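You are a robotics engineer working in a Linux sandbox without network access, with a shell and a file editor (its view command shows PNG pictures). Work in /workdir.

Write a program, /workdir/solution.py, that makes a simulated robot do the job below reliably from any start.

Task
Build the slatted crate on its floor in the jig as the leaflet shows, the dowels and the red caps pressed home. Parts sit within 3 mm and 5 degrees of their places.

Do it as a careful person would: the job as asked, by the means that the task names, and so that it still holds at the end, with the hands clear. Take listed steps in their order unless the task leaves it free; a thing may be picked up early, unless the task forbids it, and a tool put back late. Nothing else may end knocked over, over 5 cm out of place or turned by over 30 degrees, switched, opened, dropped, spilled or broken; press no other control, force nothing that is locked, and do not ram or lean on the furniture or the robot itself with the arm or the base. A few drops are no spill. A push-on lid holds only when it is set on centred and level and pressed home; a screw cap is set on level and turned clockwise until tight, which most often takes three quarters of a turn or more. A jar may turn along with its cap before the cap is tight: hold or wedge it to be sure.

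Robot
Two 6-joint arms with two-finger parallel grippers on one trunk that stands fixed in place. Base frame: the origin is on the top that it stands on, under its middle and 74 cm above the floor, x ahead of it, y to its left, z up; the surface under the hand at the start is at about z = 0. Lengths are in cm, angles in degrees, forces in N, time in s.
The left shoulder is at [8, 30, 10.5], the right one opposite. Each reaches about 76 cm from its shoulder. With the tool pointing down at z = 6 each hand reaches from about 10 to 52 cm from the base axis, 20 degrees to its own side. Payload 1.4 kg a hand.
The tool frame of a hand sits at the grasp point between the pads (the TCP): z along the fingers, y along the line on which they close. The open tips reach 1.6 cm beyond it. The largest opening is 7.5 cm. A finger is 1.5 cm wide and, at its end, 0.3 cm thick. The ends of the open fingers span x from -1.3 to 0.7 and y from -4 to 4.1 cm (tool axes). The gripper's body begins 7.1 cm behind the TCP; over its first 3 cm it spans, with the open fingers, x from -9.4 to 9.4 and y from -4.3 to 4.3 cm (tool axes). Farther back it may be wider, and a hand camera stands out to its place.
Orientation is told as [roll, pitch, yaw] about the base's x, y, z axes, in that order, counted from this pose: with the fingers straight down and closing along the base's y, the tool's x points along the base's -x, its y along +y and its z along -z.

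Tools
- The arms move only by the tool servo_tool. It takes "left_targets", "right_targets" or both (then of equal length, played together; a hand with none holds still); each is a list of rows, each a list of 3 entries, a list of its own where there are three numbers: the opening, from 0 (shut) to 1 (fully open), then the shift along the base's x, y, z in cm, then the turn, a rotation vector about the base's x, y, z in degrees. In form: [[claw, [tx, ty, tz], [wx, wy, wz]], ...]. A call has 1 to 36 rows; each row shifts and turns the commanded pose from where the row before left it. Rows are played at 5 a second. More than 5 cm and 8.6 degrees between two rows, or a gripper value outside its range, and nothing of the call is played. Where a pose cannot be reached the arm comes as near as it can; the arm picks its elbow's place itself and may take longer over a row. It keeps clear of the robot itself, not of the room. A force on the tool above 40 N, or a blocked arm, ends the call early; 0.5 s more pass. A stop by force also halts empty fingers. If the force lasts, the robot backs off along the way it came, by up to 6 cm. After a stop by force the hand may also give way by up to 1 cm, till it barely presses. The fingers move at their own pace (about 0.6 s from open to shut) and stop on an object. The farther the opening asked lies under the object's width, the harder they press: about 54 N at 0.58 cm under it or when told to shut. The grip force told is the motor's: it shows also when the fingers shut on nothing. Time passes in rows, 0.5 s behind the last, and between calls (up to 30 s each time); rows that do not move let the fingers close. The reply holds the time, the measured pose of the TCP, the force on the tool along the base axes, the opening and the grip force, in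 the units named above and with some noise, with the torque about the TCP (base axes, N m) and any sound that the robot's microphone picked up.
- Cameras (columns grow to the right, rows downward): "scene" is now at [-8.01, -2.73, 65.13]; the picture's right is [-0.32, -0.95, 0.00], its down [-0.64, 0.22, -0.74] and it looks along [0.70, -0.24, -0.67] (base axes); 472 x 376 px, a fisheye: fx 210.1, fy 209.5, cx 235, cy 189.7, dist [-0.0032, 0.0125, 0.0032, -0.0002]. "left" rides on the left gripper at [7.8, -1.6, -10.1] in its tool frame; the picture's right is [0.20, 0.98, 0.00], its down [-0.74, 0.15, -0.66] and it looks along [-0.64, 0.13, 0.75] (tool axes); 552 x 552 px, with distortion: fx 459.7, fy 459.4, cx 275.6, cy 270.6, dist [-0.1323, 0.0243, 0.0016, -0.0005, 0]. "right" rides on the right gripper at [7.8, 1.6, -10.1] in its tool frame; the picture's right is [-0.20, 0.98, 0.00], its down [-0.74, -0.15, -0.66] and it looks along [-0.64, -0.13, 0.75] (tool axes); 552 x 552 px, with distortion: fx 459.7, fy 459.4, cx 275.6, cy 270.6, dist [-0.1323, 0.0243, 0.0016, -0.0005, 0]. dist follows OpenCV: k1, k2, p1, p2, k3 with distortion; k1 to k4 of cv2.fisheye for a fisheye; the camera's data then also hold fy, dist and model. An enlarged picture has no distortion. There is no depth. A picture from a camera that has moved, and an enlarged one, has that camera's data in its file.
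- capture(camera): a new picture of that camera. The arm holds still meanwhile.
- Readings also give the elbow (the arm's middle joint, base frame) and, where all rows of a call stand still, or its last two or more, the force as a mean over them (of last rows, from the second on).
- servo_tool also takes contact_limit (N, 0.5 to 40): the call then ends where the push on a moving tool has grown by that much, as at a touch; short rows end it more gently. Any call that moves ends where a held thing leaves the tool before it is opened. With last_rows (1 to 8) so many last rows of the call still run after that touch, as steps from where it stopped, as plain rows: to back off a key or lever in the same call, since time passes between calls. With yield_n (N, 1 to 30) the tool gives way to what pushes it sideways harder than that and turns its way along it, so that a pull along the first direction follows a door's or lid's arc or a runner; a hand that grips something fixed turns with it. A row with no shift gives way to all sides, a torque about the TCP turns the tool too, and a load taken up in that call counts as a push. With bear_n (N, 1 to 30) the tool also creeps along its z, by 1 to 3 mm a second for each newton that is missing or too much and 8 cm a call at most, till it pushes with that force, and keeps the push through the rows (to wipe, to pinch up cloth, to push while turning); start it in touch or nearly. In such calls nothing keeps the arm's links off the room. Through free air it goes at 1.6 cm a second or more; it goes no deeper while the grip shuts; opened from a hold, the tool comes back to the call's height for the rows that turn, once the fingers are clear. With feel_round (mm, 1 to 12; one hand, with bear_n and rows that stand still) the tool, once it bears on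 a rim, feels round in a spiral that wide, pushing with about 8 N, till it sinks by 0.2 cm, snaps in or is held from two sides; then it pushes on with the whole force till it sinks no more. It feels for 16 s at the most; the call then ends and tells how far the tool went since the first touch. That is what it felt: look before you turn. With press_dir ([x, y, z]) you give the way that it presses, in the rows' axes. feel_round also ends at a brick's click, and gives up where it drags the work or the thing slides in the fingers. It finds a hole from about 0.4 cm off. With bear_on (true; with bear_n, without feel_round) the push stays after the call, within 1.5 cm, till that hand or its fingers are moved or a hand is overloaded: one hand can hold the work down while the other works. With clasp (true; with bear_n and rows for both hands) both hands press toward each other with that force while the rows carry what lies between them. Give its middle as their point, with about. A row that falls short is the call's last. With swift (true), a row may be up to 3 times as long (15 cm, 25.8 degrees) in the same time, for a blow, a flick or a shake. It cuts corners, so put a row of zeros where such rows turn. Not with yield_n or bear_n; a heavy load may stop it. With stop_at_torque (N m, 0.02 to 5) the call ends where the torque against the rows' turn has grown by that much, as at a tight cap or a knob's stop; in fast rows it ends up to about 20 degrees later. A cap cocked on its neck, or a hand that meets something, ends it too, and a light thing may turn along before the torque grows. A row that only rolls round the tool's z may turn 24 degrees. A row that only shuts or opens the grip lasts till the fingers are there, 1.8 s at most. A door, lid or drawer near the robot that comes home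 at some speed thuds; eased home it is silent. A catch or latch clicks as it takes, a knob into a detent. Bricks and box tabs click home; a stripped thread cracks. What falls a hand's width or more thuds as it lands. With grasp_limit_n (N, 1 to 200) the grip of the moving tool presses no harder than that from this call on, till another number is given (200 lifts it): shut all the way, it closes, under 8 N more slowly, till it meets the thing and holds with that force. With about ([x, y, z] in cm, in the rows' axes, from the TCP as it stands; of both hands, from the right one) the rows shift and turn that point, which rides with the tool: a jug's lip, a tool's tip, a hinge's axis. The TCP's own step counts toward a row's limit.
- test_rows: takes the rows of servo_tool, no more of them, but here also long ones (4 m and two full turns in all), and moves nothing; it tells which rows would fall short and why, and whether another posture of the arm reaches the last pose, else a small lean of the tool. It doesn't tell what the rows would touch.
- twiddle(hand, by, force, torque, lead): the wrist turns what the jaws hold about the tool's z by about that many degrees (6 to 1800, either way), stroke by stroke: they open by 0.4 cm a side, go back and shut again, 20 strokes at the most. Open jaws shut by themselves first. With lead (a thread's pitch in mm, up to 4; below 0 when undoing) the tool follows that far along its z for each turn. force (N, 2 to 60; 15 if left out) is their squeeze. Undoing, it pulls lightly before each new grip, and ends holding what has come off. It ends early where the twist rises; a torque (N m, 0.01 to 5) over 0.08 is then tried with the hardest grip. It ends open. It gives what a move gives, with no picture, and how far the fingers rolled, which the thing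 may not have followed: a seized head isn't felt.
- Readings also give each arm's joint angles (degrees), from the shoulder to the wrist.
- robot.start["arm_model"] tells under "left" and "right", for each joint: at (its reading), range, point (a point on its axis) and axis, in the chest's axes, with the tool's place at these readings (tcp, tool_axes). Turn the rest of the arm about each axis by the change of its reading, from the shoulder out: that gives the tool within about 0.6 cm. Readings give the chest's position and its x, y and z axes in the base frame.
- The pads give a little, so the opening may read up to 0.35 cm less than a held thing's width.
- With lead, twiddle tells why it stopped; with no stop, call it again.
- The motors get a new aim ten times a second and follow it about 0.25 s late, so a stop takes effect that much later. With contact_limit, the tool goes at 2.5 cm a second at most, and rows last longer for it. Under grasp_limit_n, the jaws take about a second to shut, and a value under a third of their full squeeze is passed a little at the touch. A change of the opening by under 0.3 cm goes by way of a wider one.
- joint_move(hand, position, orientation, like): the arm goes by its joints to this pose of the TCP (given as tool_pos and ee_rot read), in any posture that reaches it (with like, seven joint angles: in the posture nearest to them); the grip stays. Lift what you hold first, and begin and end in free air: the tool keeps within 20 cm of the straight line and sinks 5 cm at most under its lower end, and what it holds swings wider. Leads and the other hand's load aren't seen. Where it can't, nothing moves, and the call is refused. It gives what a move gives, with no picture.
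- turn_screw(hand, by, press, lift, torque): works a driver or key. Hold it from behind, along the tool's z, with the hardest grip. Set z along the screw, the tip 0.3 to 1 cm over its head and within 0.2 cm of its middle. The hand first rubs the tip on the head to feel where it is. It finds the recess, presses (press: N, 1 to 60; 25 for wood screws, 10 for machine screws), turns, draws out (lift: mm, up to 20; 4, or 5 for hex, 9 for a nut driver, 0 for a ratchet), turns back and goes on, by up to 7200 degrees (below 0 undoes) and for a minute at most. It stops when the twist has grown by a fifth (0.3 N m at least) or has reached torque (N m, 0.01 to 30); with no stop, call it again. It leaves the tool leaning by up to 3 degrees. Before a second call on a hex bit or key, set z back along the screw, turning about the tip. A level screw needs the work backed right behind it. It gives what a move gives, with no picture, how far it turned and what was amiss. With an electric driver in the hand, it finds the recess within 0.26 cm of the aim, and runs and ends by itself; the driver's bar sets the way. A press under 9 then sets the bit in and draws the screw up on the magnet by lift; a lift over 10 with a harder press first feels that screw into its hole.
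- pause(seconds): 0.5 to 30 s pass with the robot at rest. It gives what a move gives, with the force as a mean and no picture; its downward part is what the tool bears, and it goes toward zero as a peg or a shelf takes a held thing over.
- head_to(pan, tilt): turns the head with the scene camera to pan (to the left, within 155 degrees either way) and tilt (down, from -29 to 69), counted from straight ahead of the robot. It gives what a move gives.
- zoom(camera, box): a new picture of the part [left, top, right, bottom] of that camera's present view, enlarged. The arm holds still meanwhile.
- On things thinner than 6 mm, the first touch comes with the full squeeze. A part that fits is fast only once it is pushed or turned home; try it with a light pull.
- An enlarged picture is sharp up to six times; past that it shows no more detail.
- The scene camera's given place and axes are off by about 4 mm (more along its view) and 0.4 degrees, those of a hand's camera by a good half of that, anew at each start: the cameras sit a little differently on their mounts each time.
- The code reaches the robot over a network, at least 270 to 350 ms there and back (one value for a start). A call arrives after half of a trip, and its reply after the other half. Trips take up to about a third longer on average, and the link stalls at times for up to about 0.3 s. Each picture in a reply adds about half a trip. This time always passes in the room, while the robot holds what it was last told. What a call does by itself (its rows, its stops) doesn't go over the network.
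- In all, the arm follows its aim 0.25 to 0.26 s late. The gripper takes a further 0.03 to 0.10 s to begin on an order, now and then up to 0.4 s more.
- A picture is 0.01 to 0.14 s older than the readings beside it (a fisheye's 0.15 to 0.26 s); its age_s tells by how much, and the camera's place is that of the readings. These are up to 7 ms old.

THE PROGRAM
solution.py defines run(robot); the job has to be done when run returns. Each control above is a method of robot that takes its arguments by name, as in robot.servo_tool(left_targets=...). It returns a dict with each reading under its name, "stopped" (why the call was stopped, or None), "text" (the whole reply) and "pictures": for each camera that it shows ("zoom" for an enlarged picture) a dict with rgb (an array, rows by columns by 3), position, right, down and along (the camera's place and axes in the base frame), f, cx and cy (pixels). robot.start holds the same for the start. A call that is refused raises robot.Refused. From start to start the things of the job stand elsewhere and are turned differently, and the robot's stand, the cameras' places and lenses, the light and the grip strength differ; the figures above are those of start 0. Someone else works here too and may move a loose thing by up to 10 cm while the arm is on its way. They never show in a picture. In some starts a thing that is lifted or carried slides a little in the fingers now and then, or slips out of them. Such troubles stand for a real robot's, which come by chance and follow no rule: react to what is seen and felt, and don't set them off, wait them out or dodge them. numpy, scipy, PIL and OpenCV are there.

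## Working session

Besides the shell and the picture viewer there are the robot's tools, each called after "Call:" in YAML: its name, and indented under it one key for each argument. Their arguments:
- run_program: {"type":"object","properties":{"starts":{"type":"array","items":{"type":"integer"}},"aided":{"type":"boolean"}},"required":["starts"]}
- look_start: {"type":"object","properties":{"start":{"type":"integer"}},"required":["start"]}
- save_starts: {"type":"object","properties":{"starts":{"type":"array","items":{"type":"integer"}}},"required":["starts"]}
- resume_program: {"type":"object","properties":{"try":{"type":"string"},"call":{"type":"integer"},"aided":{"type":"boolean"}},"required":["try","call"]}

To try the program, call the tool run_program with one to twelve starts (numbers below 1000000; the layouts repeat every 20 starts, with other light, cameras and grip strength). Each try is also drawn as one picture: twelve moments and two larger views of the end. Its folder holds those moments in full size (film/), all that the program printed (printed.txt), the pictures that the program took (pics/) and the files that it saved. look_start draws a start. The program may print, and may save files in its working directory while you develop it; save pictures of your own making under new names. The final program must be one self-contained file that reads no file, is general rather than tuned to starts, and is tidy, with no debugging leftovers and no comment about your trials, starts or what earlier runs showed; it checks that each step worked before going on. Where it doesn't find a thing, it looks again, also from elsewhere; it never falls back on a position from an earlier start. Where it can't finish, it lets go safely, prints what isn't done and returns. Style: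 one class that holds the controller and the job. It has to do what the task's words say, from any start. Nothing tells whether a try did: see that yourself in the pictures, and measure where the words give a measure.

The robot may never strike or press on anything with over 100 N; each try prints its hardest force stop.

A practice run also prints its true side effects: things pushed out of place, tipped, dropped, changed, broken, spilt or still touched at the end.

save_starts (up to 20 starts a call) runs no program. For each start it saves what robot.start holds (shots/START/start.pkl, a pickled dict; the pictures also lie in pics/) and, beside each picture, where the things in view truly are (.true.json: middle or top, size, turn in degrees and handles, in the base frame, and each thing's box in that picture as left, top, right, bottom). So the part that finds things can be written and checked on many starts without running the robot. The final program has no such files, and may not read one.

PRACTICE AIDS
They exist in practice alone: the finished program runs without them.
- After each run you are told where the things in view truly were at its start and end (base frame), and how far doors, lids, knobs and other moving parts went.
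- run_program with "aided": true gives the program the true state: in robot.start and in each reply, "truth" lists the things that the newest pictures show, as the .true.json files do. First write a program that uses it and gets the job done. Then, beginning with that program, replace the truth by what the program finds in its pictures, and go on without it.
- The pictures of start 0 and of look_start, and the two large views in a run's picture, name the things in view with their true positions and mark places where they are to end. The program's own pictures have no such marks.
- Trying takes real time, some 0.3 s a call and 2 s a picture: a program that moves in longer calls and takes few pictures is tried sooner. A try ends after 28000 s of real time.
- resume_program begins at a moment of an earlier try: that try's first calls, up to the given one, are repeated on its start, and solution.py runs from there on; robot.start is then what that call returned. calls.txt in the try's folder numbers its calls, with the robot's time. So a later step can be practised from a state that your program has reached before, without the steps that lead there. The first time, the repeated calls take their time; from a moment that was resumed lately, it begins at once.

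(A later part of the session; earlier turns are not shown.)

```bash
cd /workdir; cat src/c_vis.py src/d_map.py src/e_grips.py
```

```text
# ---------------------------------------------------------------- cameras and edges

OPPONENT = np.array([[1 / 3, 1 / 3, 1 / 3], [0.7, -0.7, 0], [0.4, 0.4, -0.8]], np.float32)


def make_view(picture):
    rgb = np.asarray(picture["rgb"], np.float32)
    axes = np.array([picture["right"], picture["down"], picture["along"]]).T
    told = pose(Rotation.from_matrix(axes).as_matrix(), picture["position"])
    return Record(rgb=rgb, tones=cv2.GaussianBlur(rgb @ OPPONENT.T, (0, 0), 0.7), fields={}, told=told, T=told,
                  focal=np.array([picture["f"], picture.get("fy", picture["f"])], float),
                  centre=np.array([picture["cx"], picture["cy"]], float),
                  model=picture.get("model"), dist=picture.get("dist"))


def pixels(view, rays):
    """Where points, given in the camera's frame, fall in the picture."""
    k = view.dist
    if view.model == "fisheye":
        angle = np.arctan2(size(rays[..., :2]), rays[..., 2])[..., None]
        flat = unit(rays[..., :2]) * angle * np.polyval([k[3], k[2], k[1], k[0], 1], angle ** 2)
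    else:
        flat = rays[..., :2] / np.maximum(rays[..., 2:], 1e-3)
        if view.model:
            x, y = flat[..., :1], flat[..., 1:]
            square = np.minimum(x * x + y * y, 4)
            flat = flat * (1 + square * (k[0] + square * (k[1] + square * k[4])) + 2 * (k[2] * y + k[3] * x))
            flat = flat + square * [k[3], k[2]]
    return flat * view.focal + view.centre


def project(view, points):
    return pixels(view, carry(inverse(view.T), points))


def in_frame(view, uv, border=3):
    return ((uv > border) & (uv < np.array(view.rgb.shape[1::-1]) - 1 - border)).all(-1)


def sample(image, uv):
    uv = np.clip(uv, -1e4, 1e4).astype(np.float32)
    return cv2.remap(image, uv, None, cv2.INTER_LINEAR, borderMode=cv2.BORDER_REPLICATE)


def edge_worth(step, brightness):
    """From 0 to 1: how clear a step in tone across two pixels is."""
    contrast = np.maximum(step / (brightness + 25) - 0.02, 0)
    return contrast / (contrast + 0.06)


def edge_field(view, blur):
    """Edge strength with its doubled direction, smeared out for a coarse search."""
    if not view.fields:
        gx, gy = (cv2.Sobel(view.tones, -1, *order) / 4 for order in ((1, 0), (0, 1)))
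        field = np.dstack([(gx * gx - gy * gy).sum(2), 2 * (gx * gy).sum(2)])
        view.fields[0] = unit(field) * edge_worth(np.sqrt(size(field)), view.tones[..., 0])[..., None] ** 2
    if blur not in view.fields:
        view.fields[blur] = cv2.GaussianBlur(view.fields[0], (0, 0), blur) * math.hypot(blur, 1.5) / 1.5
    return view.fields[blur]


def linearise(view, Y, marks):
    """Pixels of the marks at pose Y, their edges' normals, and their motion per step of Y."""
    R = Y[:3, :3]
    rays = carry(Y, marks[:, :3])
    uv = pixels(view, rays + 0.01 * np.r_[[[0, 0, 0]], R.T][:, None])
    slide = (uv[1:] - uv[0]).transpose(1, 2, 0) / 0.01
    along = unit(np.einsum("nij,nj->ni", slide, marks[:, 3:6]))
    return uv[0], along[:, ::-1] * [1, -1], np.concatenate([slide, np.cross(marks[:, None, :3], slide)], 2)


def nearest_edges(view, uv, normals, spread):
    """For each mark the offset of the likeliest edge along its normal, and that edge's worth."""
    offsets = np.arange(-2.5 * spread - 2, 2.5 * spread + 2.1, 0.5)
    lines = uv[:, None] + offsets[:, None] * normals[:, None]
    along = (normals[:, ::-1] * [1.2, -1.2])[:, None]
    tones = (sample(view.tones, lines + along) + sample(view.tones, lines - along)) / 2
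    steps = size(tones[:, 4:] - tones[:, :-4])
    before, here, after = steps[:, :-2], steps[:, 1:-1], steps[:, 2:]
    worth = edge_worth(here, tones[:, 3:-3, 0]) * ((here >= before) & (here > after))
    offsets = offsets[3:-3]
    best = np.arange(len(uv)), (worth * np.exp(-0.5 * (offsets / spread) ** 2)).argmax(1)
    bend = np.maximum(2 * here[best] - before[best] - after[best], 1e-3)
    return offsets[best[1]] + np.clip((after[best] - before[best]) / bend, -1, 1) / 4, worth[best]


def refine(view, Y, prior, marks, step, spreads):
    """Pulls the marks onto the picture's edges, from the pose Y plus a step."""
    line = marks[:, 6].astype(int)
    for spread in spreads:
        uv, normals, motion = linearise(view, Y @ small(step), marks)
        offset, worth = nearest_edges(view, uv, normals, spread)
        worth = worth * in_frame(view, uv)
        rows = np.einsum("ni,nij->nj", normals, motion)
        target = offset + rows @ step
        shared = 0.3 ** 2 + (0.012 * size(rows[:, :3])) ** 2
        trust = worth / (0.4 ** 2 + shared * np.bincount(line, worth)[line] / 2)
        for scale in (spread, spread * 0.6):
            agree = 1 / (1 + ((target - rows @ step) / scale) ** 2) ** 2
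            weighted = rows.T * trust * agree
            step = np.linalg.solve(weighted @ rows + prior, weighted @ target)
    hits = worth * np.exp(-0.5 * ((target - rows @ step) / 0.9) ** 2)
    root = np.sqrt(trust * agree)
    return Record(step=step, rows=rows * root[:, None], target=target * root, hits=hits, marks=marks,
                  support=hits.mean(), surprise=step @ prior @ step)


def fit_outline(view, Y, covariance, marks_at):
    """Fits an outline whose pose in the camera's frame is about Y. None if too little of it shows."""
    marks = marks_at(Y)
    if len(marks) < 12:
        return None
    covariance = covariance + 1e-9 * np.eye(6)
    prior = np.linalg.inv(covariance)
    uv, normals, motion = linearise(view, Y, marks)
    rows = np.einsum("ni,nij->nj", normals, motion)
    doubt = math.sqrt(((rows @ covariance) * rows).sum(1).max())
    blur = int(np.clip(round(doubt / 5), 1, 7))
    starts = [np.zeros(6)]
    if doubt > 1.5:
        draws = np.random.default_rng(0).normal(0, 1.3, (int(np.clip(150 * doubt, 400, 4000)), 6))
        steps = draws @ np.linalg.cholesky(covariance).T
        some = slice(None, None, len(marks) // 100 + 1)
        facing = np.c_[normals[some, 0] ** 2 - normals[some, 1] ** 2, 2 * normals[some].prod(1)]
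        spots = uv[some] + (steps @ motion[some].reshape(-1, 6).T).reshape(len(steps), -1, 2)
        score = np.clip((sample(edge_field(view, blur), spots) * facing).sum(2), 0, 1).mean(1)
        moves = steps @ rows[some].T
        for _ in range(3 if doubt < 6 else 7):
            best = score.argmax()
            starts.append(steps[best])
            score[np.abs(moves - moves[best]).max(1) < 2 + 2 * blur] = -1
    spreads = [s for s in (10, 6, 3.5) if s < 2.5 * blur] + [2, 1.3]
    fit = max((refine(view, Y, prior, marks, start, spreads) for start in starts),
              key=lambda fit: fit.support - 0.008 * fit.surprise)
    marks = marks_at(Y @ small(fit.step)) if doubt > 1.5 else marks
    return refine(view, Y, prior, marks, fit.step, [1.3, 1.3]) if len(marks) >= 12 else None


def stack_lines(lines):
    """One row per mark: point, direction, and the number of its line."""
    return np.concatenate([np.c_[line, np.full(len(line), k)] for k, line in enumerate(lines)])


# ---------------------------------------------------------------- the chart of the table
# A chart is a grid over the table, level with the tops of lying slats. Of all the
# pictures that show a cell it keeps the tint nearest to the table's own.

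CELL = 0.15
CHART_LOW, CHART_HIGH = np.array([-15.0, -99]), np.array([75.0, 99])


def tint(rgb):
    """Warmth (red against blue) and greenness, free of brightness."""
    red, green, blue = np.moveaxis(np.log(rgb + 6), -1, 0)
    return np.stack([red - blue, 2 * green - red - blue], -1)


def table_tint(views):
    """The tint of the table, the coolest wide surface in these pictures."""
    tints = []
    for view in views:
        points = lattice((0, -70, 0), (66, 70, 0), 2.0)
        uv = project(view, points)
        shown = in_frame(view, uv)
        uv = uv[shown][~hidden(view.screen, view.T[:3, 3], points[shown])]
        tints += list(tint(sample(view.rgb, uv[None])[0])) if len(uv) else []
    tints = np.array(tints)
    return np.median(tints[tints[:, 0] < np.percentile(tints[:, 0], 15) + 0.25], 0)


def tint_off_table(view, rgb):
    """Tint counted from the table's; what is nearly overexposed gets back the warmth it lost."""
    return tint(rgb) - view.camera.table + np.clip((rgb[..., :1] - 225) / 25, 0, 1) * [0.3, 0]


def has_colour(tints, colour):
    warm, green = tints[..., 0], tints[..., 1]
    if colour == "table":
        return (warm < 0.27) & (np.abs(green) < 0.3)
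    if colour == "paper":
        return (warm > 0.27) & (warm < 0.7) & (np.abs(green) < 0.2)
    if colour == "wood":
        return (warm > 0.3) & (warm < 1.35) & (green > -0.15) & (green < 0.45)
    if colour == "green":
        return green > 0.42
    if colour == "brown":
        return (warm > 0.9) & (green > -0.3 * warm) & (green < 0.3)
    return (warm > 0.9) & (green < -0.3 * warm)


def new_chart():
    shape = tuple(np.round((CHART_HIGH - CHART_LOW) / CELL).astype(int))
    return Record(tint=np.full(shape + (2,), np.nan, np.float32),
                  holes=np.zeros(shape, np.float32), rods=np.zeros(shape, np.float32))


def cell_points(cells, height=0.0):
    return np.concatenate([CHART_LOW + CELL * cells, np.full(cells.shape[:-1] + (1,), height)], -1)


def read_chart(layer, points):
    cells = np.clip(np.round((points[..., :2] - CHART_LOW) / CELL).astype(int), 0, np.array(layer.shape[:2]) - 1)
    return layer[cells[..., 0], cells[..., 1]]


def disc(radius):
    return cv2.getStructuringElement(cv2.MORPH_ELLIPSE, (2 * round(radius / CELL) + 1,) * 2)


def hole_score(grey):
    """How well a slat's hole, dark in a lighter face, fits at each cell."""
    grey = cv2.GaussianBlur(np.log(grey + 8), (0, 0), 0.7)
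    gx, gy = cv2.Sobel(grey, -1, 1, 0) / 8, cv2.Sobel(grey, -1, 0, 1) / 8
    norm = np.hypot(gx, gy) + 0.035
    y, x = np.mgrid[-6:7, -6:7].astype(np.float32)
    radius = np.hypot(x, y) + 1e-6
    ring = np.exp(-0.5 * ((radius - 0.5 / CELL) / 0.6) ** 2)
    ring /= ring.sum() * radius
    return cv2.filter2D(gx / norm, -1, ring * x) + cv2.filter2D(gy / norm, -1, ring * y)


def rod_score(view, feet):
    """How well a dowel that stands in the rack fits at each of these places."""
    across = unit(np.cross(feet - view.T[:3, 3], EZ)) * 0.85
    score, left = np.zeros(len(feet)), np.arange(len(feet))
    for height in (12.5, 10.7, 8.9, 7.1, 5.3):
        if not len(left):
            return score * 0
        points = feet[left] + height * EZ
        uv = project(view, np.array([points, points + across[left], points - across[left], feet[left] + 14.2 * EZ]))
        inside = in_frame(view, uv).all(0)
        left, uv = left[inside], np.round(uv[:, inside]).astype(int)
        tones = view.tones[uv[..., 1], uv[..., 0]]
        worth = edge_worth(size(tones[1:] - tones[0]) / 2, tones[0, :, 0]).min(0)
        wooden = has_colour(tint_off_table(view, view.rgb[uv[0, :, 1], uv[0, :, 0]]), "wood")
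        score[left] += worth / 5
        left = left[wooden & (worth > 0.15)]
    left = left[~hidden(view.screen, view.T[:3, 3], feet[left] + 13.5 * EZ)]
    return score * np.isin(np.arange(len(feet)), left)


def add_to_chart(chart, view, screen=(), rods=False):
    """Enters what a picture shows, leaving out what the robot or the screen hides."""
    eye = view.T[:3, 3]
    coarse = np.stack(np.mgrid[:len(chart.holes):4, :len(chart.holes[0]):4], -1)
    points = cell_points(coarse + 1.5, SLAT_THICK)
    shown = in_frame(view, project(view, points), 6) & (unit(eye - points)[..., 2] > 0.45)
    shown[shown] = ~hidden(np.concatenate([view.screen, *screen]), eye, points[shown], 0.4)
    if not shown.any():
        return
    (a, b), (c, d) = coarse[shown].min(0), coarse[shown].max(0) + 4
    cells = np.stack(np.mgrid[a:c, b:d], -1)
    shown = shown.repeat(4, 0).repeat(4, 1)[a:c, b:d]
    rgb = sample(view.rgb, project(view, cell_points(cells, SLAT_THICK)))
    tints = tint_off_table(view, cv2.GaussianBlur(rgb, (0, 0), 1.0))
    better = shown & ~(size(chart.tint[a:c, b:d]) < size(tints))
    chart.tint[a:c, b:d][better] = tints[better]
    chart.holes[a:c, b:d] = np.maximum(chart.holes[a:c, b:d], hole_score(rgb.mean(2)) * shown)
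    if rods:
        feet = cell_points(np.stack(np.mgrid[:len(chart.holes):2, :len(chart.holes[0]):2], -1) + 0.5)
        shown = in_frame(view, project(view, feet + 9 * EZ)) & (unit(eye - feet - 13 * EZ)[..., 2] > 0.25)
        score = np.zeros(shown.shape)
        score[shown] = rod_score(view, feet[shown])
        chart.rods += cv2.dilate(score.repeat(2, 0).repeat(2, 1), disc(0.5))


def chart_holes(chart):
    peaks = (chart.holes == cv2.dilate(chart.holes, disc(1.0))) & (chart.holes > 0.74)
    return cell_points(np.argwhere(peaks))


def chart_bars(chart):
    """The slats and handles, as (kind, pose): two holes the right way apart in a strip of one colour."""
    holes, found = chart_holes(chart), []
    for (i, a), (j, b) in itertools.combinations(enumerate(holes), 2):
        for kind in ("green", "long", "handle", "short"):
            shape = SHAPES[kind]
            error = abs(size(b - a) - 2 * shape.reach)
            if error < 0.7:
                T = hinge(2, heading(b - a), (a + b) / 2 + SLAT_THICK / 2 * EZ)
                strip = lattice((-shape.reach - 1.2, -0.4, 0), (shape.reach + 1.2, 0.4, 0), 0.4)
                strip = strip[np.abs(np.abs(strip[:, 0]) - shape.reach) > 0.9]
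                share = has_colour(read_chart(chart.tint, carry(T, strip)), shape.colour).mean()
                if share > 0.85:
                    found.append((share + read_chart(chart.holes, holes[[i, j]]).min() - error / 10, {i, j}, kind, T))
    bars, used = [], set()
    for _, ends, kind, T in sorted(found, key=lambda entry: -entry[0]):
        if not ends & used:
            bars.append((kind, T))
            used |= ends
    return bars


def chart_floor(chart):
    """The floor's pose: two drilled battens side by side, with a board between them."""
    battens = [T for kind, T in chart_bars(chart) if kind == "short"]
    for A, B in itertools.combinations(battens, 2):
        offset = np.abs(inverse(A) @ B)
        T = pose(A[:3, :3], (A + B)[:3, 3] * [0.5, 0.5, 0] + FLOOR_TOP * EZ)
        board = read_chart(chart.tint, carry(T, lattice((-5, -7, 0), (5, 7, 0), 1.0)))
        if size(offset[:2, 3] - (0, 20.4)) < 1 and offset[1, 0] < 0.06 and has_colour(board, "table").mean() < 0.1:
            return T
    return None


def blobs(mask, thinnest):
    """The points of each patch of a mask, without its parts that are thinner than this."""
    mask = cv2.morphologyEx(mask.astype(np.uint8), cv2.MORPH_OPEN, disc(thinnest / 2))
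    labels = ndimage.label(mask)[0]
    return [cell_points(np.argwhere(labels[box] == k + 1) + [box[0].start, box[1].start])
            for k, box in enumerate(ndimage.find_objects(labels))]


def chart_caps(chart):
    """The caps, as (kind, pose): red patches of their size with the table round them."""
    found = []
    for points in blobs(has_colour(chart.tint, "red"), 1.0):
        centre = points.mean(0)
        around = has_colour(read_chart(chart.tint, centre + 2.9 * circle(24)), "table").mean()
        if 1.8 < len(points) * CELL ** 2 < 12 and size(points - centre).max() < 2.7 and around > 0.3:
            found.append(("cap", pose(p=centre)))
    return found


def chart_rack(chart):
    """The likeliest pose of the rack, and the score of its worst dowel there."""
    rods = cv2.GaussianBlur(chart.rods, (0, 0), 2)
    peaks = cell_points(np.argwhere((rods == cv2.dilate(rods, disc(1.5))) & (rods > 0.2)))
    best, result = 0.0, (None, 0.0)
    for peak, hole in itertools.product(peaks, RACK_HOLES[:2]):
        rows = peak + circle(180)[:, None] * (RACK_HOLES - hole)[:, None]
        scores = np.sqrt(read_chart(rods, rows))
        k = scores.sum(1).argmax()
        if scores[k].sum() > best:
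            best, result = scores[k].sum(), (hinge(2, 2 * k * DEG, rows[k].mean(0)), scores[k].min() ** 2)
    return result


def chart_clutter(chart):
    """Balls on all that is not table: low ones, and a slope on each standing leaflet."""
    other = ~np.isnan(chart.tint[..., 0]) & ~has_colour(chart.tint, "table")
    other = cv2.erode(other.astype(np.uint8), disc(0.7)) > 0
    balls = [balls_at(cell_points(8 * np.argwhere(other[::8, ::8]), 2.8), 0.8)]
    paper, table = has_colour(chart.tint, "paper"), has_colour(chart.tint, "table")
    slope = lattice((0, 0, 0), (16, 0, 24), 2.0)
    slope = slope[slope[:, 0] + slope[:, 2] / 2 < 16] @ [[1, 0, 0], [0, 1, 0], [0.5, 0, 1]] + 2 * EX
    run = round(12 / CELL)
    for y in range(0, other.shape[1], 13):
        for x in np.flatnonzero(paper[:-run, y]):
            if table[:x, y].sum() > run and paper[x:x + run, y].mean() > 0.3 and table[x:, y].mean() < 0.04:
                balls.append(balls_at(cell_points(np.array([x, y])) + slope, 1.0))
                break
    return np.concatenate(balls)


# ---------------------------------------------------------------- ways to hold the parts
# A hold is the pose of the tool in the frame of the part.

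TIP_CLEARANCE = 0.3
PRESS_PITCH = 10.4 * DEG                                          # a push straight down then runs through the wrist


def skimming(T, gap, level):
    """The tool pose moved up or down until its lowest fingertip is just clear of a level."""
    return shifted(T, (level + TIP_CLEARANCE - carry(T, gripper("left", gap).tips)[:, 2].min()) * EZ)


def width_of(shape):
    return 2 * shape.hull[:, 1].max()


def holds(shape):
    """The holds of a part, each with its cost, the best first."""
    found = []
    for pitch in np.array([-25, -15, -5, 3, 10, 15, 20, 25, 30, 35, 40]) * DEG:
        cost = abs(pitch - PRESS_PITCH) / (20 * DEG)
        if shape.name == "dowel":
            found += [(2 * cost + extra, aimed((0, 0, height), 0, pitch)) for extra, height in ((0, 8.2), (0.7, 10.3))]
        elif shape.name == "cap":
            found.append((2 * cost, skimming(aimed((-math.sin(pitch), 0, 0), 0, pitch), 2.4, 0.1)))
        else:
            for along in np.arange(-shape.reach, shape.reach + 1, 2):
                T = skimming(aimed((along - math.sin(pitch), 0, 0), 0, pitch), 2.4, -SLAT_THICK / 2)
                found.append((cost + (along / 3.5) ** 2, T))
    return sorted(found, key=lambda entry: entry[0])


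def alike(shape, T):
    """The poses in which a part looks the same as in this one."""
    count = 2 if shape.reach else 24
    return [T @ hinge(2, 2 * math.pi * k / count) for k in range(count)]


def grasps(shape, T, hold, skews):
    """Tool poses, with their costs, from which the fingers close to about this hold.

    A bar may be taken with the tool rolled or skewed; it then turns between the closing pads.
    """
    found = [(0.0, U @ hold) for U in alike(shape, T)]
    if shape.reach:
        for U, roll, skew in itertools.product(alike(shape, T), (-17, -12, -6, 6, 12, 17), skews):
            lean = hinge(2, skew * DEG, hold[:3, 3] + hold[:3, 2]) @ hinge(0, roll * DEG)
            tool = skimming(lean @ pose(hold[:3, :3], -hold[:3, 2]), 7.0 if skew else 3.6, -SLAT_THICK / 2)
            found.append((abs(roll) / 6 + abs(skew) / 6, U @ tool))
    return found


def strain(q):
    """The cost of a posture near the joints' stops or with a twisted wrist."""
    return max(0.0, 1.2 - joint_room(q) / (6 * DEG)) + abs(q[4] - math.pi / 2) + abs(q[5]) / 2


def bar_pose(shape, here, there, end):
    """The pose of a bar whose hole at this end opens underneath at here, the other toward there."""
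    x = unit(here - there) * end
    y = unit(np.cross(EZ, x))
    R = np.array([x, y, np.cross(x, y)]).T
    return pose(R, here - R @ (end * shape.reach, 0, -SLAT_THICK / 2))


def upright(T, p):
    """The pose at p that differs least from T while its z axis points up."""
    axis = np.cross(T[:3, 2], EZ)
    return pose(turn(unit(axis) * math.atan2(size(axis), T[2, 2])) @ T[:3, :3], p)
```

```bash
cd /workdir; cat src/k_model.py src/l_move.py
```

```text
# ---------------------------------------------------------------- the controller and the job

OFFSET_SPREAD = np.array([0.8, 1.1, 1.3, 1.3, 1.3, 2.6]) * DEG
SAG = np.array([0, 0.01, 0.0, 0.06, 0.03, 0]) * DEG              # per cm of the hand's lever
SAG_SPREAD = np.array([0, 0.01, 0.01, 0.04, 0.04, 0]) * DEG
BACKLASH = np.array([-0.11, -0.04, 0, 0, -0.1, -0.06]) * DEG
WOBBLE_SPREAD = np.array([0.08, 0.07, 0.1, 0.15, 0.15, 0.15]) * DEG
LEAST_STEP = np.array([0.04, 0.05, 0.06, 0.08, 0.1, 0.13]) * DEG
JOINT_REACH = np.array([40, 40, 35, 25, 20, 14])                  # about how far each joint swings things
PARKED = np.array([-110, 32, 30, 80, 90, 0]) * DEG
TURNED_IN = np.array([39, 34, 33, 79, 90, 0]) * DEG
DETOURS = np.array([[0, -5, 0, 0, 0, 0], [0, -12, 0, 0, 0, 0], [0, -25, 0, 0, 0, 0], [0, -10, 8, 0, 0, 0],
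                    [0, -25, 15, 0, 0, 0], [0, -6, -10, 5, 0, 0], [0, -15, -25, 10, 0, 0]]) * DEG
UNCHARTED = balls_at(np.r_[lattice((12, -90, 10), (60, 90, 10), 4), lattice((54, -90, 14), (54, 90, 30), 4)], 3.0)
APPROACHES = [(0, 6.5, 0), (0, 5, 0), (1.5, 5.5, 6), (3, 5, 0), (2, 5, 12), (5, 3, 0), (0, 3.5, 0), (4, 4, 8)]
HOVER, BITE, LOWEST_HOLD = 0.3, 0.45, 6.2


class CrateBuilder:
    def __init__(self, robot):
        self.robot = robot
        self.reading = robot.start
        self.state, self.covariance = np.zeros(0), np.zeros((0, 0))
        self.arms = {hand: self.new_arm(hand) for hand in SIDE}
        self.head = self.new_frame(None, np.eye(4), 0, 0)
        self.head.wide_view = make_view(robot.start["pictures"]["scene"])
        self.head.camera = self.new_frame(self.head, np.eye(4), (0.3, 0.3, 0.5), 0.45 * DEG)
        self.things = []
        self.floor = None
        self.fixtures = [block((-99, -199, -9), (99, 199, -0.3))]
        self.furniture = stand_balls()
        self.clutter = UNCHARTED
        self.unsafe = None
        self.watcher = None
        self.dowels, self.caps = {}, {}
        self.chance = np.random.default_rng(0)

    # ------------------------------------------------------------ the model of the scene

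    def new_state(self, spread, mean=0.0):
        at = slice(len(self.state), len(self.state) + len(spread))
        self.state = np.r_[self.state, mean + np.zeros(len(spread))]
        self.covariance = np.pad(self.covariance, (0, len(spread)))
        self.covariance[at, at] = np.diag(np.square(spread))
        return at

    def new_frame(self, parent, T, shift, angle):
        frame = Record(at=self.new_state(np.zeros(6)), parent=parent, T=T.copy(), hand=None, table=None)
        self.loosen(frame, shift, angle)
        return frame

    def new_arm(self, hand):
        told = self.told_pose(hand)
        arm = Record(hand=hand, q=joints_for(hand, told), sense=np.zeros(6), command=told, opening=FULL_GAP,
                     gap=FULL_GAP, lag=np.array([-FRICTION_LAG, FRICTION_LAG]), load=None)
        arm.at = self.new_state(np.r_[OFFSET_SPREAD, SAG_SPREAD, np.full(6, 0.04 * DEG), WOBBLE_SPREAD],
                                np.r_[np.zeros(6), SAG, BACKLASH, np.zeros(6)])
        arm.camera = self.new_frame(arm, CAMERA_MOUNT[hand], (0.15, 0.15, 0.27), 0.25 * DEG)
        return arm

    def new_thing(self, kind, T, shift, angle):
        thing = self.new_frame(None, T, shift, angle)
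        thing.shape, thing.fitted, thing.missed = SHAPES[kind], False, False
        self.things.append(thing)
        return thing

    def loosen(self, frame, shift, angle, anew=False, axes=np.eye(3)):
        """Admits that a frame may have moved this much; anew, it forgets what was known of it."""
        if anew:
            self.covariance[frame.at], self.covariance[:, frame.at] = 0, 0
        root = twist_map(pose(axes)) * np.r_[shift * np.ones(3), angle * np.ones(3)]
        self.covariance[frame.at, frame.at] += root @ root.T

    def attach(self, thing, parent, T, shift, angle):
        """From now on the thing rides with this parent, from the pose T in the base frame."""
        thing.parent, thing.T = parent, inverse(self.where(parent)) @ T
        self.loosen(thing, shift, angle, anew=True, axes=T[:3, :3].T)

    def error_map(self, arm, q, sense):
        """How an arm's part of the state adds to its joint readings."""
        links = link_poses(arm.hand, q)
        weight = levers(arm.hand, links, carry(links[6], (-4, 0, -10)))
        return np.c_[np.eye(6), np.diag(weight), np.diag(sense), np.eye(6)]

    def true_joints(self, arm):
        return arm.q + self.error_map(arm, arm.q, arm.sense) @ self.state[arm.at]

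    def where(self, frame):
        """The pose of a thing, a camera or an arm's tool in the base frame."""
        if frame is None:
            return np.eye(4)
        if frame.hand:
            return tool_pose(frame.hand, self.true_joints(frame))
        return self.where(frame.parent) @ frame.T

    def sensitivity(self, frame):
        """How that pose moves with each number of the state."""
        W = np.zeros((6, len(self.state)))
        while frame is not None and not frame.hand:
            W[:, frame.at] = twist_map(self.where(frame))
            frame = frame.parent
        if frame is not None:
            twists = joint_twists(frame.hand, link_poses(frame.hand, self.true_joints(frame)))
            W[:, frame.at] = twists @ self.error_map(frame, frame.q, frame.sense)
        return W

    def relation(self, frame, origin):
        """A frame's pose as seen from another, its sensitivity to the state, and its covariance."""
        T = self.where(frame)
        H = twist_map(inverse(T)) @ (self.sensitivity(frame) - self.sensitivity(origin))
        return inverse(self.where(origin)) @ T, H, H @ self.covariance @ H.T

    def correct(self, fit, H):
        basis, triangle = np.linalg.qr(fit.rows)
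        spread = triangle @ H @ self.covariance
        gain = np.linalg.solve(spread @ (triangle @ H).T + np.eye(6), spread).T
        self.state += gain @ (basis.T @ fit.target)
        self.covariance -= gain @ spread
        self.covariance = (self.covariance + self.covariance.T) / 2
        for frame in [self.head, self.head.camera, *(arm.camera for arm in self.arms.values()), *self.things]:
            frame.T = frame.T @ small(self.state[frame.at])
            self.state[frame.at] = 0

    def note_joints(self, arm, q):
        """Takes new joint readings; the farther the arm went, the less its last wobble tells."""
        sense = np.clip(arm.sense + (q - arm.q) / (0.1 * DEG), -1, 1)
        keep = math.exp(-size(q - arm.q) / (25 * DEG))
        wobble = slice(arm.at.stop - 6, arm.at.stop)
        self.state[wobble] *= keep
        self.covariance[wobble] *= keep
        self.covariance[:, wobble] *= keep
        self.covariance[wobble, wobble] += np.diag(
            (1 - keep ** 2) * WOBBLE_SPREAD ** 2 + (0.02 * DEG * (sense - arm.sense)) ** 2)
        arm.q, arm.sense = q, sense

    def told_pose(self, hand):
        R = Rotation.from_euler("xyz", self.reading[hand + "_ee_rot"], degrees=True).as_matrix()
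        return pose(R, self.reading[hand + "_tool_pos"]) @ POINT_DOWN

    def robot_screen(self, camera):
        """The arms as a solid, grown enough to cover all that they may hide from this camera."""
        pieces = []
        for hand, arm in self.arms.items():
            links = link_poses(hand, self.true_joints(arm))
            hand_solid = placed(gripper(hand, round(arm.gap, 1)).solid, links[6])
            if camera is arm.camera:
                pieces += [grown(hand_solid[:-2], 0.12), grown(arm_solid(links), 0.8)]
            else:
                pieces += [grown(hand_solid, 0.25), grown(arm_solid(links), 0.8)]
        return np.concatenate(pieces)

    def sight(self, view, thing, need=0.25):
        """Corrects the model by what a picture shows of a thing.

        True if it was seen, False if it is missing, None if the picture can't tell.
        """
        if view.camera is self.head.camera:
            self.head.T = view.told
        Y, H, covariance = self.relation(thing, view.camera)
        if not in_frame(view, pixels(view, carry(Y, thing.shape.balls[::5, :3]))).any():
            return None
        others = [grown(placed(other.shape.solid, self.where(other)), 0.12)
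                  for other in self.things if other is not thing]
        screen = placed(np.concatenate([view.screen, *self.fixtures, *others]),
                        inverse(self.where(view.camera)))

        def marks_at(Y):
            eye = inverse(Y)[:3, 3]
            marks = stack_lines(outline(thing.shape, eye, view.focal[0]))
            marks = marks[in_frame(view, pixels(view, carry(Y, marks[:, :3])))]
            if thing.shape.edges:
                marks = marks[~hidden(thing.shape.solid, eye, marks[:, :3], -0.03)]
            return marks[~hidden(screen, np.zeros(3), carry(Y, marks[:, :3]))]

        fit = fit_outline(view, Y, covariance, marks_at)
        if fit is None:
            return None
        seen = fit.support > need and fit.surprise < 30
        if seen:
            self.correct(fit, H)
        view.fits.append((thing, Y, fit, seen))  #DEV
        return bool(seen)

    def sight_fingers(self, view, arm):
        """Places a hand's camera by the tips of its open fingers."""
        Y, H, covariance = self.relation(arm, arm.camera)
        fit = fit_outline(view, Y, covariance, lambda Y: stack_lines(finger_outline()))
        if fit.support > 0.4:
            self.correct(fit, H)
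        return fit.support > 0.4

    # ------------------------------------------------------------ moving the arms

    def ask(self, control, **arguments):
        try:
            reply = getattr(self.robot, control)(**arguments)
        except self.robot.Refused as refusal:
            raise RuntimeError(f"{control} was refused: {refusal}") from None
        if "left_tool_pos" in reply:
            self.reading = reply
        return reply

    def read_arm(self, arm):
        q = joints_for(arm.hand, self.told_pose(arm.hand))
        self.note_joints(arm, np.delete(self.reading[arm.hand + "_joint angles"], 2) * DEG if q is None else q)
        arm.gap = self.reading[arm.hand + "_finger_gap"]

    def play(self, arm, commands):
        """Sends commanded poses as rows and returns the replies' text. A call that is cut short is a setback."""
        text = ""
        for first in range(0, len(commands), 36):
            rows = []
            for T in commands[first:first + 36]:
                spin = turn_vector(T[:3, :3] @ arm.command[:3, :3].T) / DEG
                rows.append([arm.opening / FULL_GAP, (T - arm.command)[:3, 3].tolist(), spin.tolist()])
                arm.command = T
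            reply = self.ask("servo_tool", **{arm.hand + "_targets": rows})
            self.read_arm(arm)
            text += reply["text"]
            if reply["stopped"] or "approached as far" in text:
                arm.command = self.told_pose(arm.hand)
                raise RuntimeError(f"the {arm.hand} arm stopped ({reply['stopped'] or 'out of reach'})")
        return text

    def set_fingers(self, arm, opening):
        arm.opening = min(opening, FULL_GAP)
        self.play(arm, [arm.command] * 2)

    def follow(self, arm, path, learn=True):
        """Goes through true joint angles, one set a row; each moving joint is led by its friction's lag."""
        last, sense = self.true_joints(arm), arm.sense
        command, commands, moved = joints_for(arm.hand, arm.command), [], np.zeros(6, bool)
        for q in path:
            going = np.abs(q - last) > LEAST_STEP
            sense, last, moved = np.where(going, np.sign(q - last), sense), np.where(going, q, last), moved | going
            aim = q - self.error_map(arm, q, sense) @ self.state[arm.at]
            way = (sense > 0).astype(int), np.arange(6)
            command = np.where(moved, aim + arm.lag[way], command)
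            commands.append(tool_pose(arm.hand, command))
        text = self.play(arm, commands)
        self.moves.append((arm.hand, len(path), learn, moved, sense, aim, command, arm.q))  #DEV
        if len(path) > 4:
            arm.sense = sense
        if learn:
            arm.lag[way] += 0.6 * moved * np.clip(aim - arm.q, -FRICTION_LAG, FRICTION_LAG)
        return text

    def glide(self, arm, T, pace=1.0, learn=True):
        """Moves the tool straight to a pose, by about this many cm a row, easing in at the end."""
        poses = straight(self.where(arm), T, pace, 3 * pace * DEG)
        if len(poses) > 1 and pace > 0.5:
            poses[-1:] = straight(poses[-2], T, pace / 2.5)
        path = [joints_for(arm.hand, U) for U in poses]
        if any(q is None or joint_room(q) < 0 for q in path):
            raise RuntimeError(f"the {arm.hand} arm can't get there")
        return self.follow(arm, path, learn)

    def settle(self, arm, T, points=((0, 0, 0),), tolerance=0.04):
        """Nudges the joints until these points of the tool frame are where the pose T has them."""
        for _ in range(4):
            miss = carry(T, points) - carry(self.where(arm), points)
            if size(miss * [1, 1, 0.5]).max() < tolerance:
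                break
            self.glide(arm, T, 0.5)

    def travel(self, arm, goal, opening=None):
        """Goes to joint angles by a path that is clear of everything, if need be after parking the other arm."""
        opening = arm.opening if opening is None else opening
        gap = arm.gap if arm.load else max(arm.gap, opening)
        self.make_way(arm, [goal])
        stations = self.route(arm, goal, gap)
        if stations is None and goal is not PARKED:
            self.park(self.arms[OTHER[arm.hand]])
            stations = self.route(arm, goal, gap, 60)
        if stations is None:
            raise RuntimeError(f"no clear path for the {arm.hand} arm")
        path = np.concatenate([np.linspace(a, b, 30, endpoint=False) for a, b in zip(stations, stations[1:])] + [[goal]])
        poses = np.array([tool_pose(arm.hand, q) for q in path])
        steps = np.array([as_step(inverse(A) @ B) for A, B in zip(poses, poses[1:])])
        rows = np.maximum(size(steps[:, :3]) / 3.8, size(steps[:, 3:]) / (6.5 * DEG)) * (1.25 if arm.load else 1)
        passed = np.r_[0, np.cumsum(rows)]
        from_bend = np.abs(passed[1:, None] - rows[:, None] / 2 - passed[::30]).min(1)
        clock = np.r_[0, np.cumsum(rows / np.clip(np.sqrt(from_bend / 2), 0.12, 1))]
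        ticks = np.linspace(0, clock[-1], int(clock[-1]) + 2)[1:]
        arm.opening = opening
        self.follow(arm, np.array([np.interp(ticks, clock, angles) for angles in path.T]).T, learn=False)

    def park(self, arm):
        if not self.is_parked(arm):
            self.travel(arm, PARKED)

    def is_parked(self, arm):
        return size(self.true_joints(arm) - PARKED) < 8 * DEG

    def make_way(self, arm, postures):
        """Parks the other arm if it would be close to this one in any of these postures."""
        other = self.arms[OTHER[arm.hand]]
        balls = arm_balls(other.hand, link_poses(other.hand, self.true_joints(other)))
        for q in postures:
            links = link_poses(arm.hand, q)
            solid = [arm_solid(links), placed(gripper(arm.hand, FULL_GAP).solid, links[6])]
            solid += [placed(arm.load.shape.solid, links[6] @ arm.load.T)] if arm.load else []
            if clearance(np.concatenate(solid), balls) < 3:
                self.park(other)
                break

    # ------------------------------------------------------------ room to move

    def obstacles(self, *without):
        """Balls on everything that stands on the table, but for these things and what the hands hold."""
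        standing = [thing for thing in self.things
                    if not any(thing is other for other in (*without, *(arm.load for arm in self.arms.values())))]
        return np.concatenate([self.furniture, self.clutter]
                              + [carry_balls(self.where(thing), thing.shape.balls) for thing in standing])

    def room(self, hand, q, gap, balls, load=None):
        """The least clearance of an arm and its load; parts far from the fingertips count as bigger."""
        links = link_poses(hand, q)
        tool, body = links[6], gripper(hand, round(gap, 1))
        own = np.r_[balls_at(carry(links[1], np.outer(np.arange(0, 26, 3.5), EZ)), 3.3),
                    balls_at(carry(links[2], np.outer((0.1, 0.3, 0.5), FOREARM_END)), 4.0)]
        offset = balls[:, :3] - carry(tool, (0, 0, -7))
        distance = np.sqrt(np.einsum("ij,ij->i", offset, offset)) - balls[:, 3]
        solid = placed(np.r_[body.solid[:6], grown(body.solid[6:], 0.3)], tool)
        gaps = [carry(tool, body.tips)[:, 2].min() + 0.2, carry(tool, body.bulges)[:, 2].min() - 0.4,
                clearance(solid, np.r_[own, balls[distance < 15]]),
                clearance(arm_solid(links)[2:], balls[(balls[:, 2] > 7.5) & (distance < 45)]) - 0.6]
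        if load is not None:
            gaps += [carry(tool @ load.T, load.shape.hull)[:, 2].min() + 0.5,
                     clearance(placed(load.shape.solid, tool @ load.T), np.r_[own, balls[distance < 26]])]
        return min(gaps)

    def posture(self, hand, T, gaps, balls, margin=0.3, load=None):
        """The joint angles for a tool pose, if it is in reach and clear with the fingers at each of these gaps."""
        q = joints_for(hand, T)
        if q is None or joint_room(q) < 2.5 * DEG or any(self.room(hand, q, g, balls, load) < margin for g in gaps):
            return None
        return q

    def route(self, arm, goal, gap, guesses=15):
        """Joint angles to pass through on the shortest clear way; near its ends less room will do."""
        other = self.arms[OTHER[arm.hand]]
        balls = arm_balls(other.hand, link_poses(other.hand, self.true_joints(other))) + [0, 0, 0, 1]
        balls, start = np.r_[self.obstacles(), balls], self.true_joints(arm)
        ends = [(q, self.room(arm.hand, q, gap, balls, arm.load) - 0.2) for q in (start, goal)]

        def spare_room(q):
            wanted = min([2.0] + [room + 0.07 * size((q - end) * JOINT_REACH) for end, room in ends])
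            return self.room(arm.hand, q, gap, balls, arm.load) - wanted

        def clear(a, b):
            length, gone = size((b - a) * JOINT_REACH), 0.0
            while gone < length:
                spare = spare_room(a + (b - a) * gone / length)
                if spare < 0:
                    return False
                gone += 0.7 + 0.7 * min(spare, 3)
            return True

        mix = self.chance.uniform(-0.2, 1.2, (guesses, 1)).clip(0, 1)
        guessed = start + mix * (goal - start) + self.chance.normal((0, -12, -10, 5, 0, 0), 14, (guesses, 6)) * DEG
        between = np.r_[start + DETOURS, goal + DETOURS, guessed].clip(JOINT_MIN + 3 * DEG, JOINT_MAX - 3 * DEG)
        nodes = np.array([start, goal] + [q for q in between if spare_room(q) > 0])
        lengths, checked = size((nodes[:, None] - nodes) * JOINT_REACH) + 8, set()
        while True:
            distance, onward = dijkstra(lengths, indices=1, return_predecessors=True)
            if np.isinf(distance[0]):
                return None
            way = [0]
            while way[-1] != 1:
                way.append(onward[way[-1]])
            for a, b in zip(way, way[1:]):
                if (a, b) not in checked and not clear(nodes[a], nodes[b]):
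                    lengths[a, b] = lengths[b, a] = 0
                    break
                checked.add((a, b))
            else:
                return nodes[way]
```

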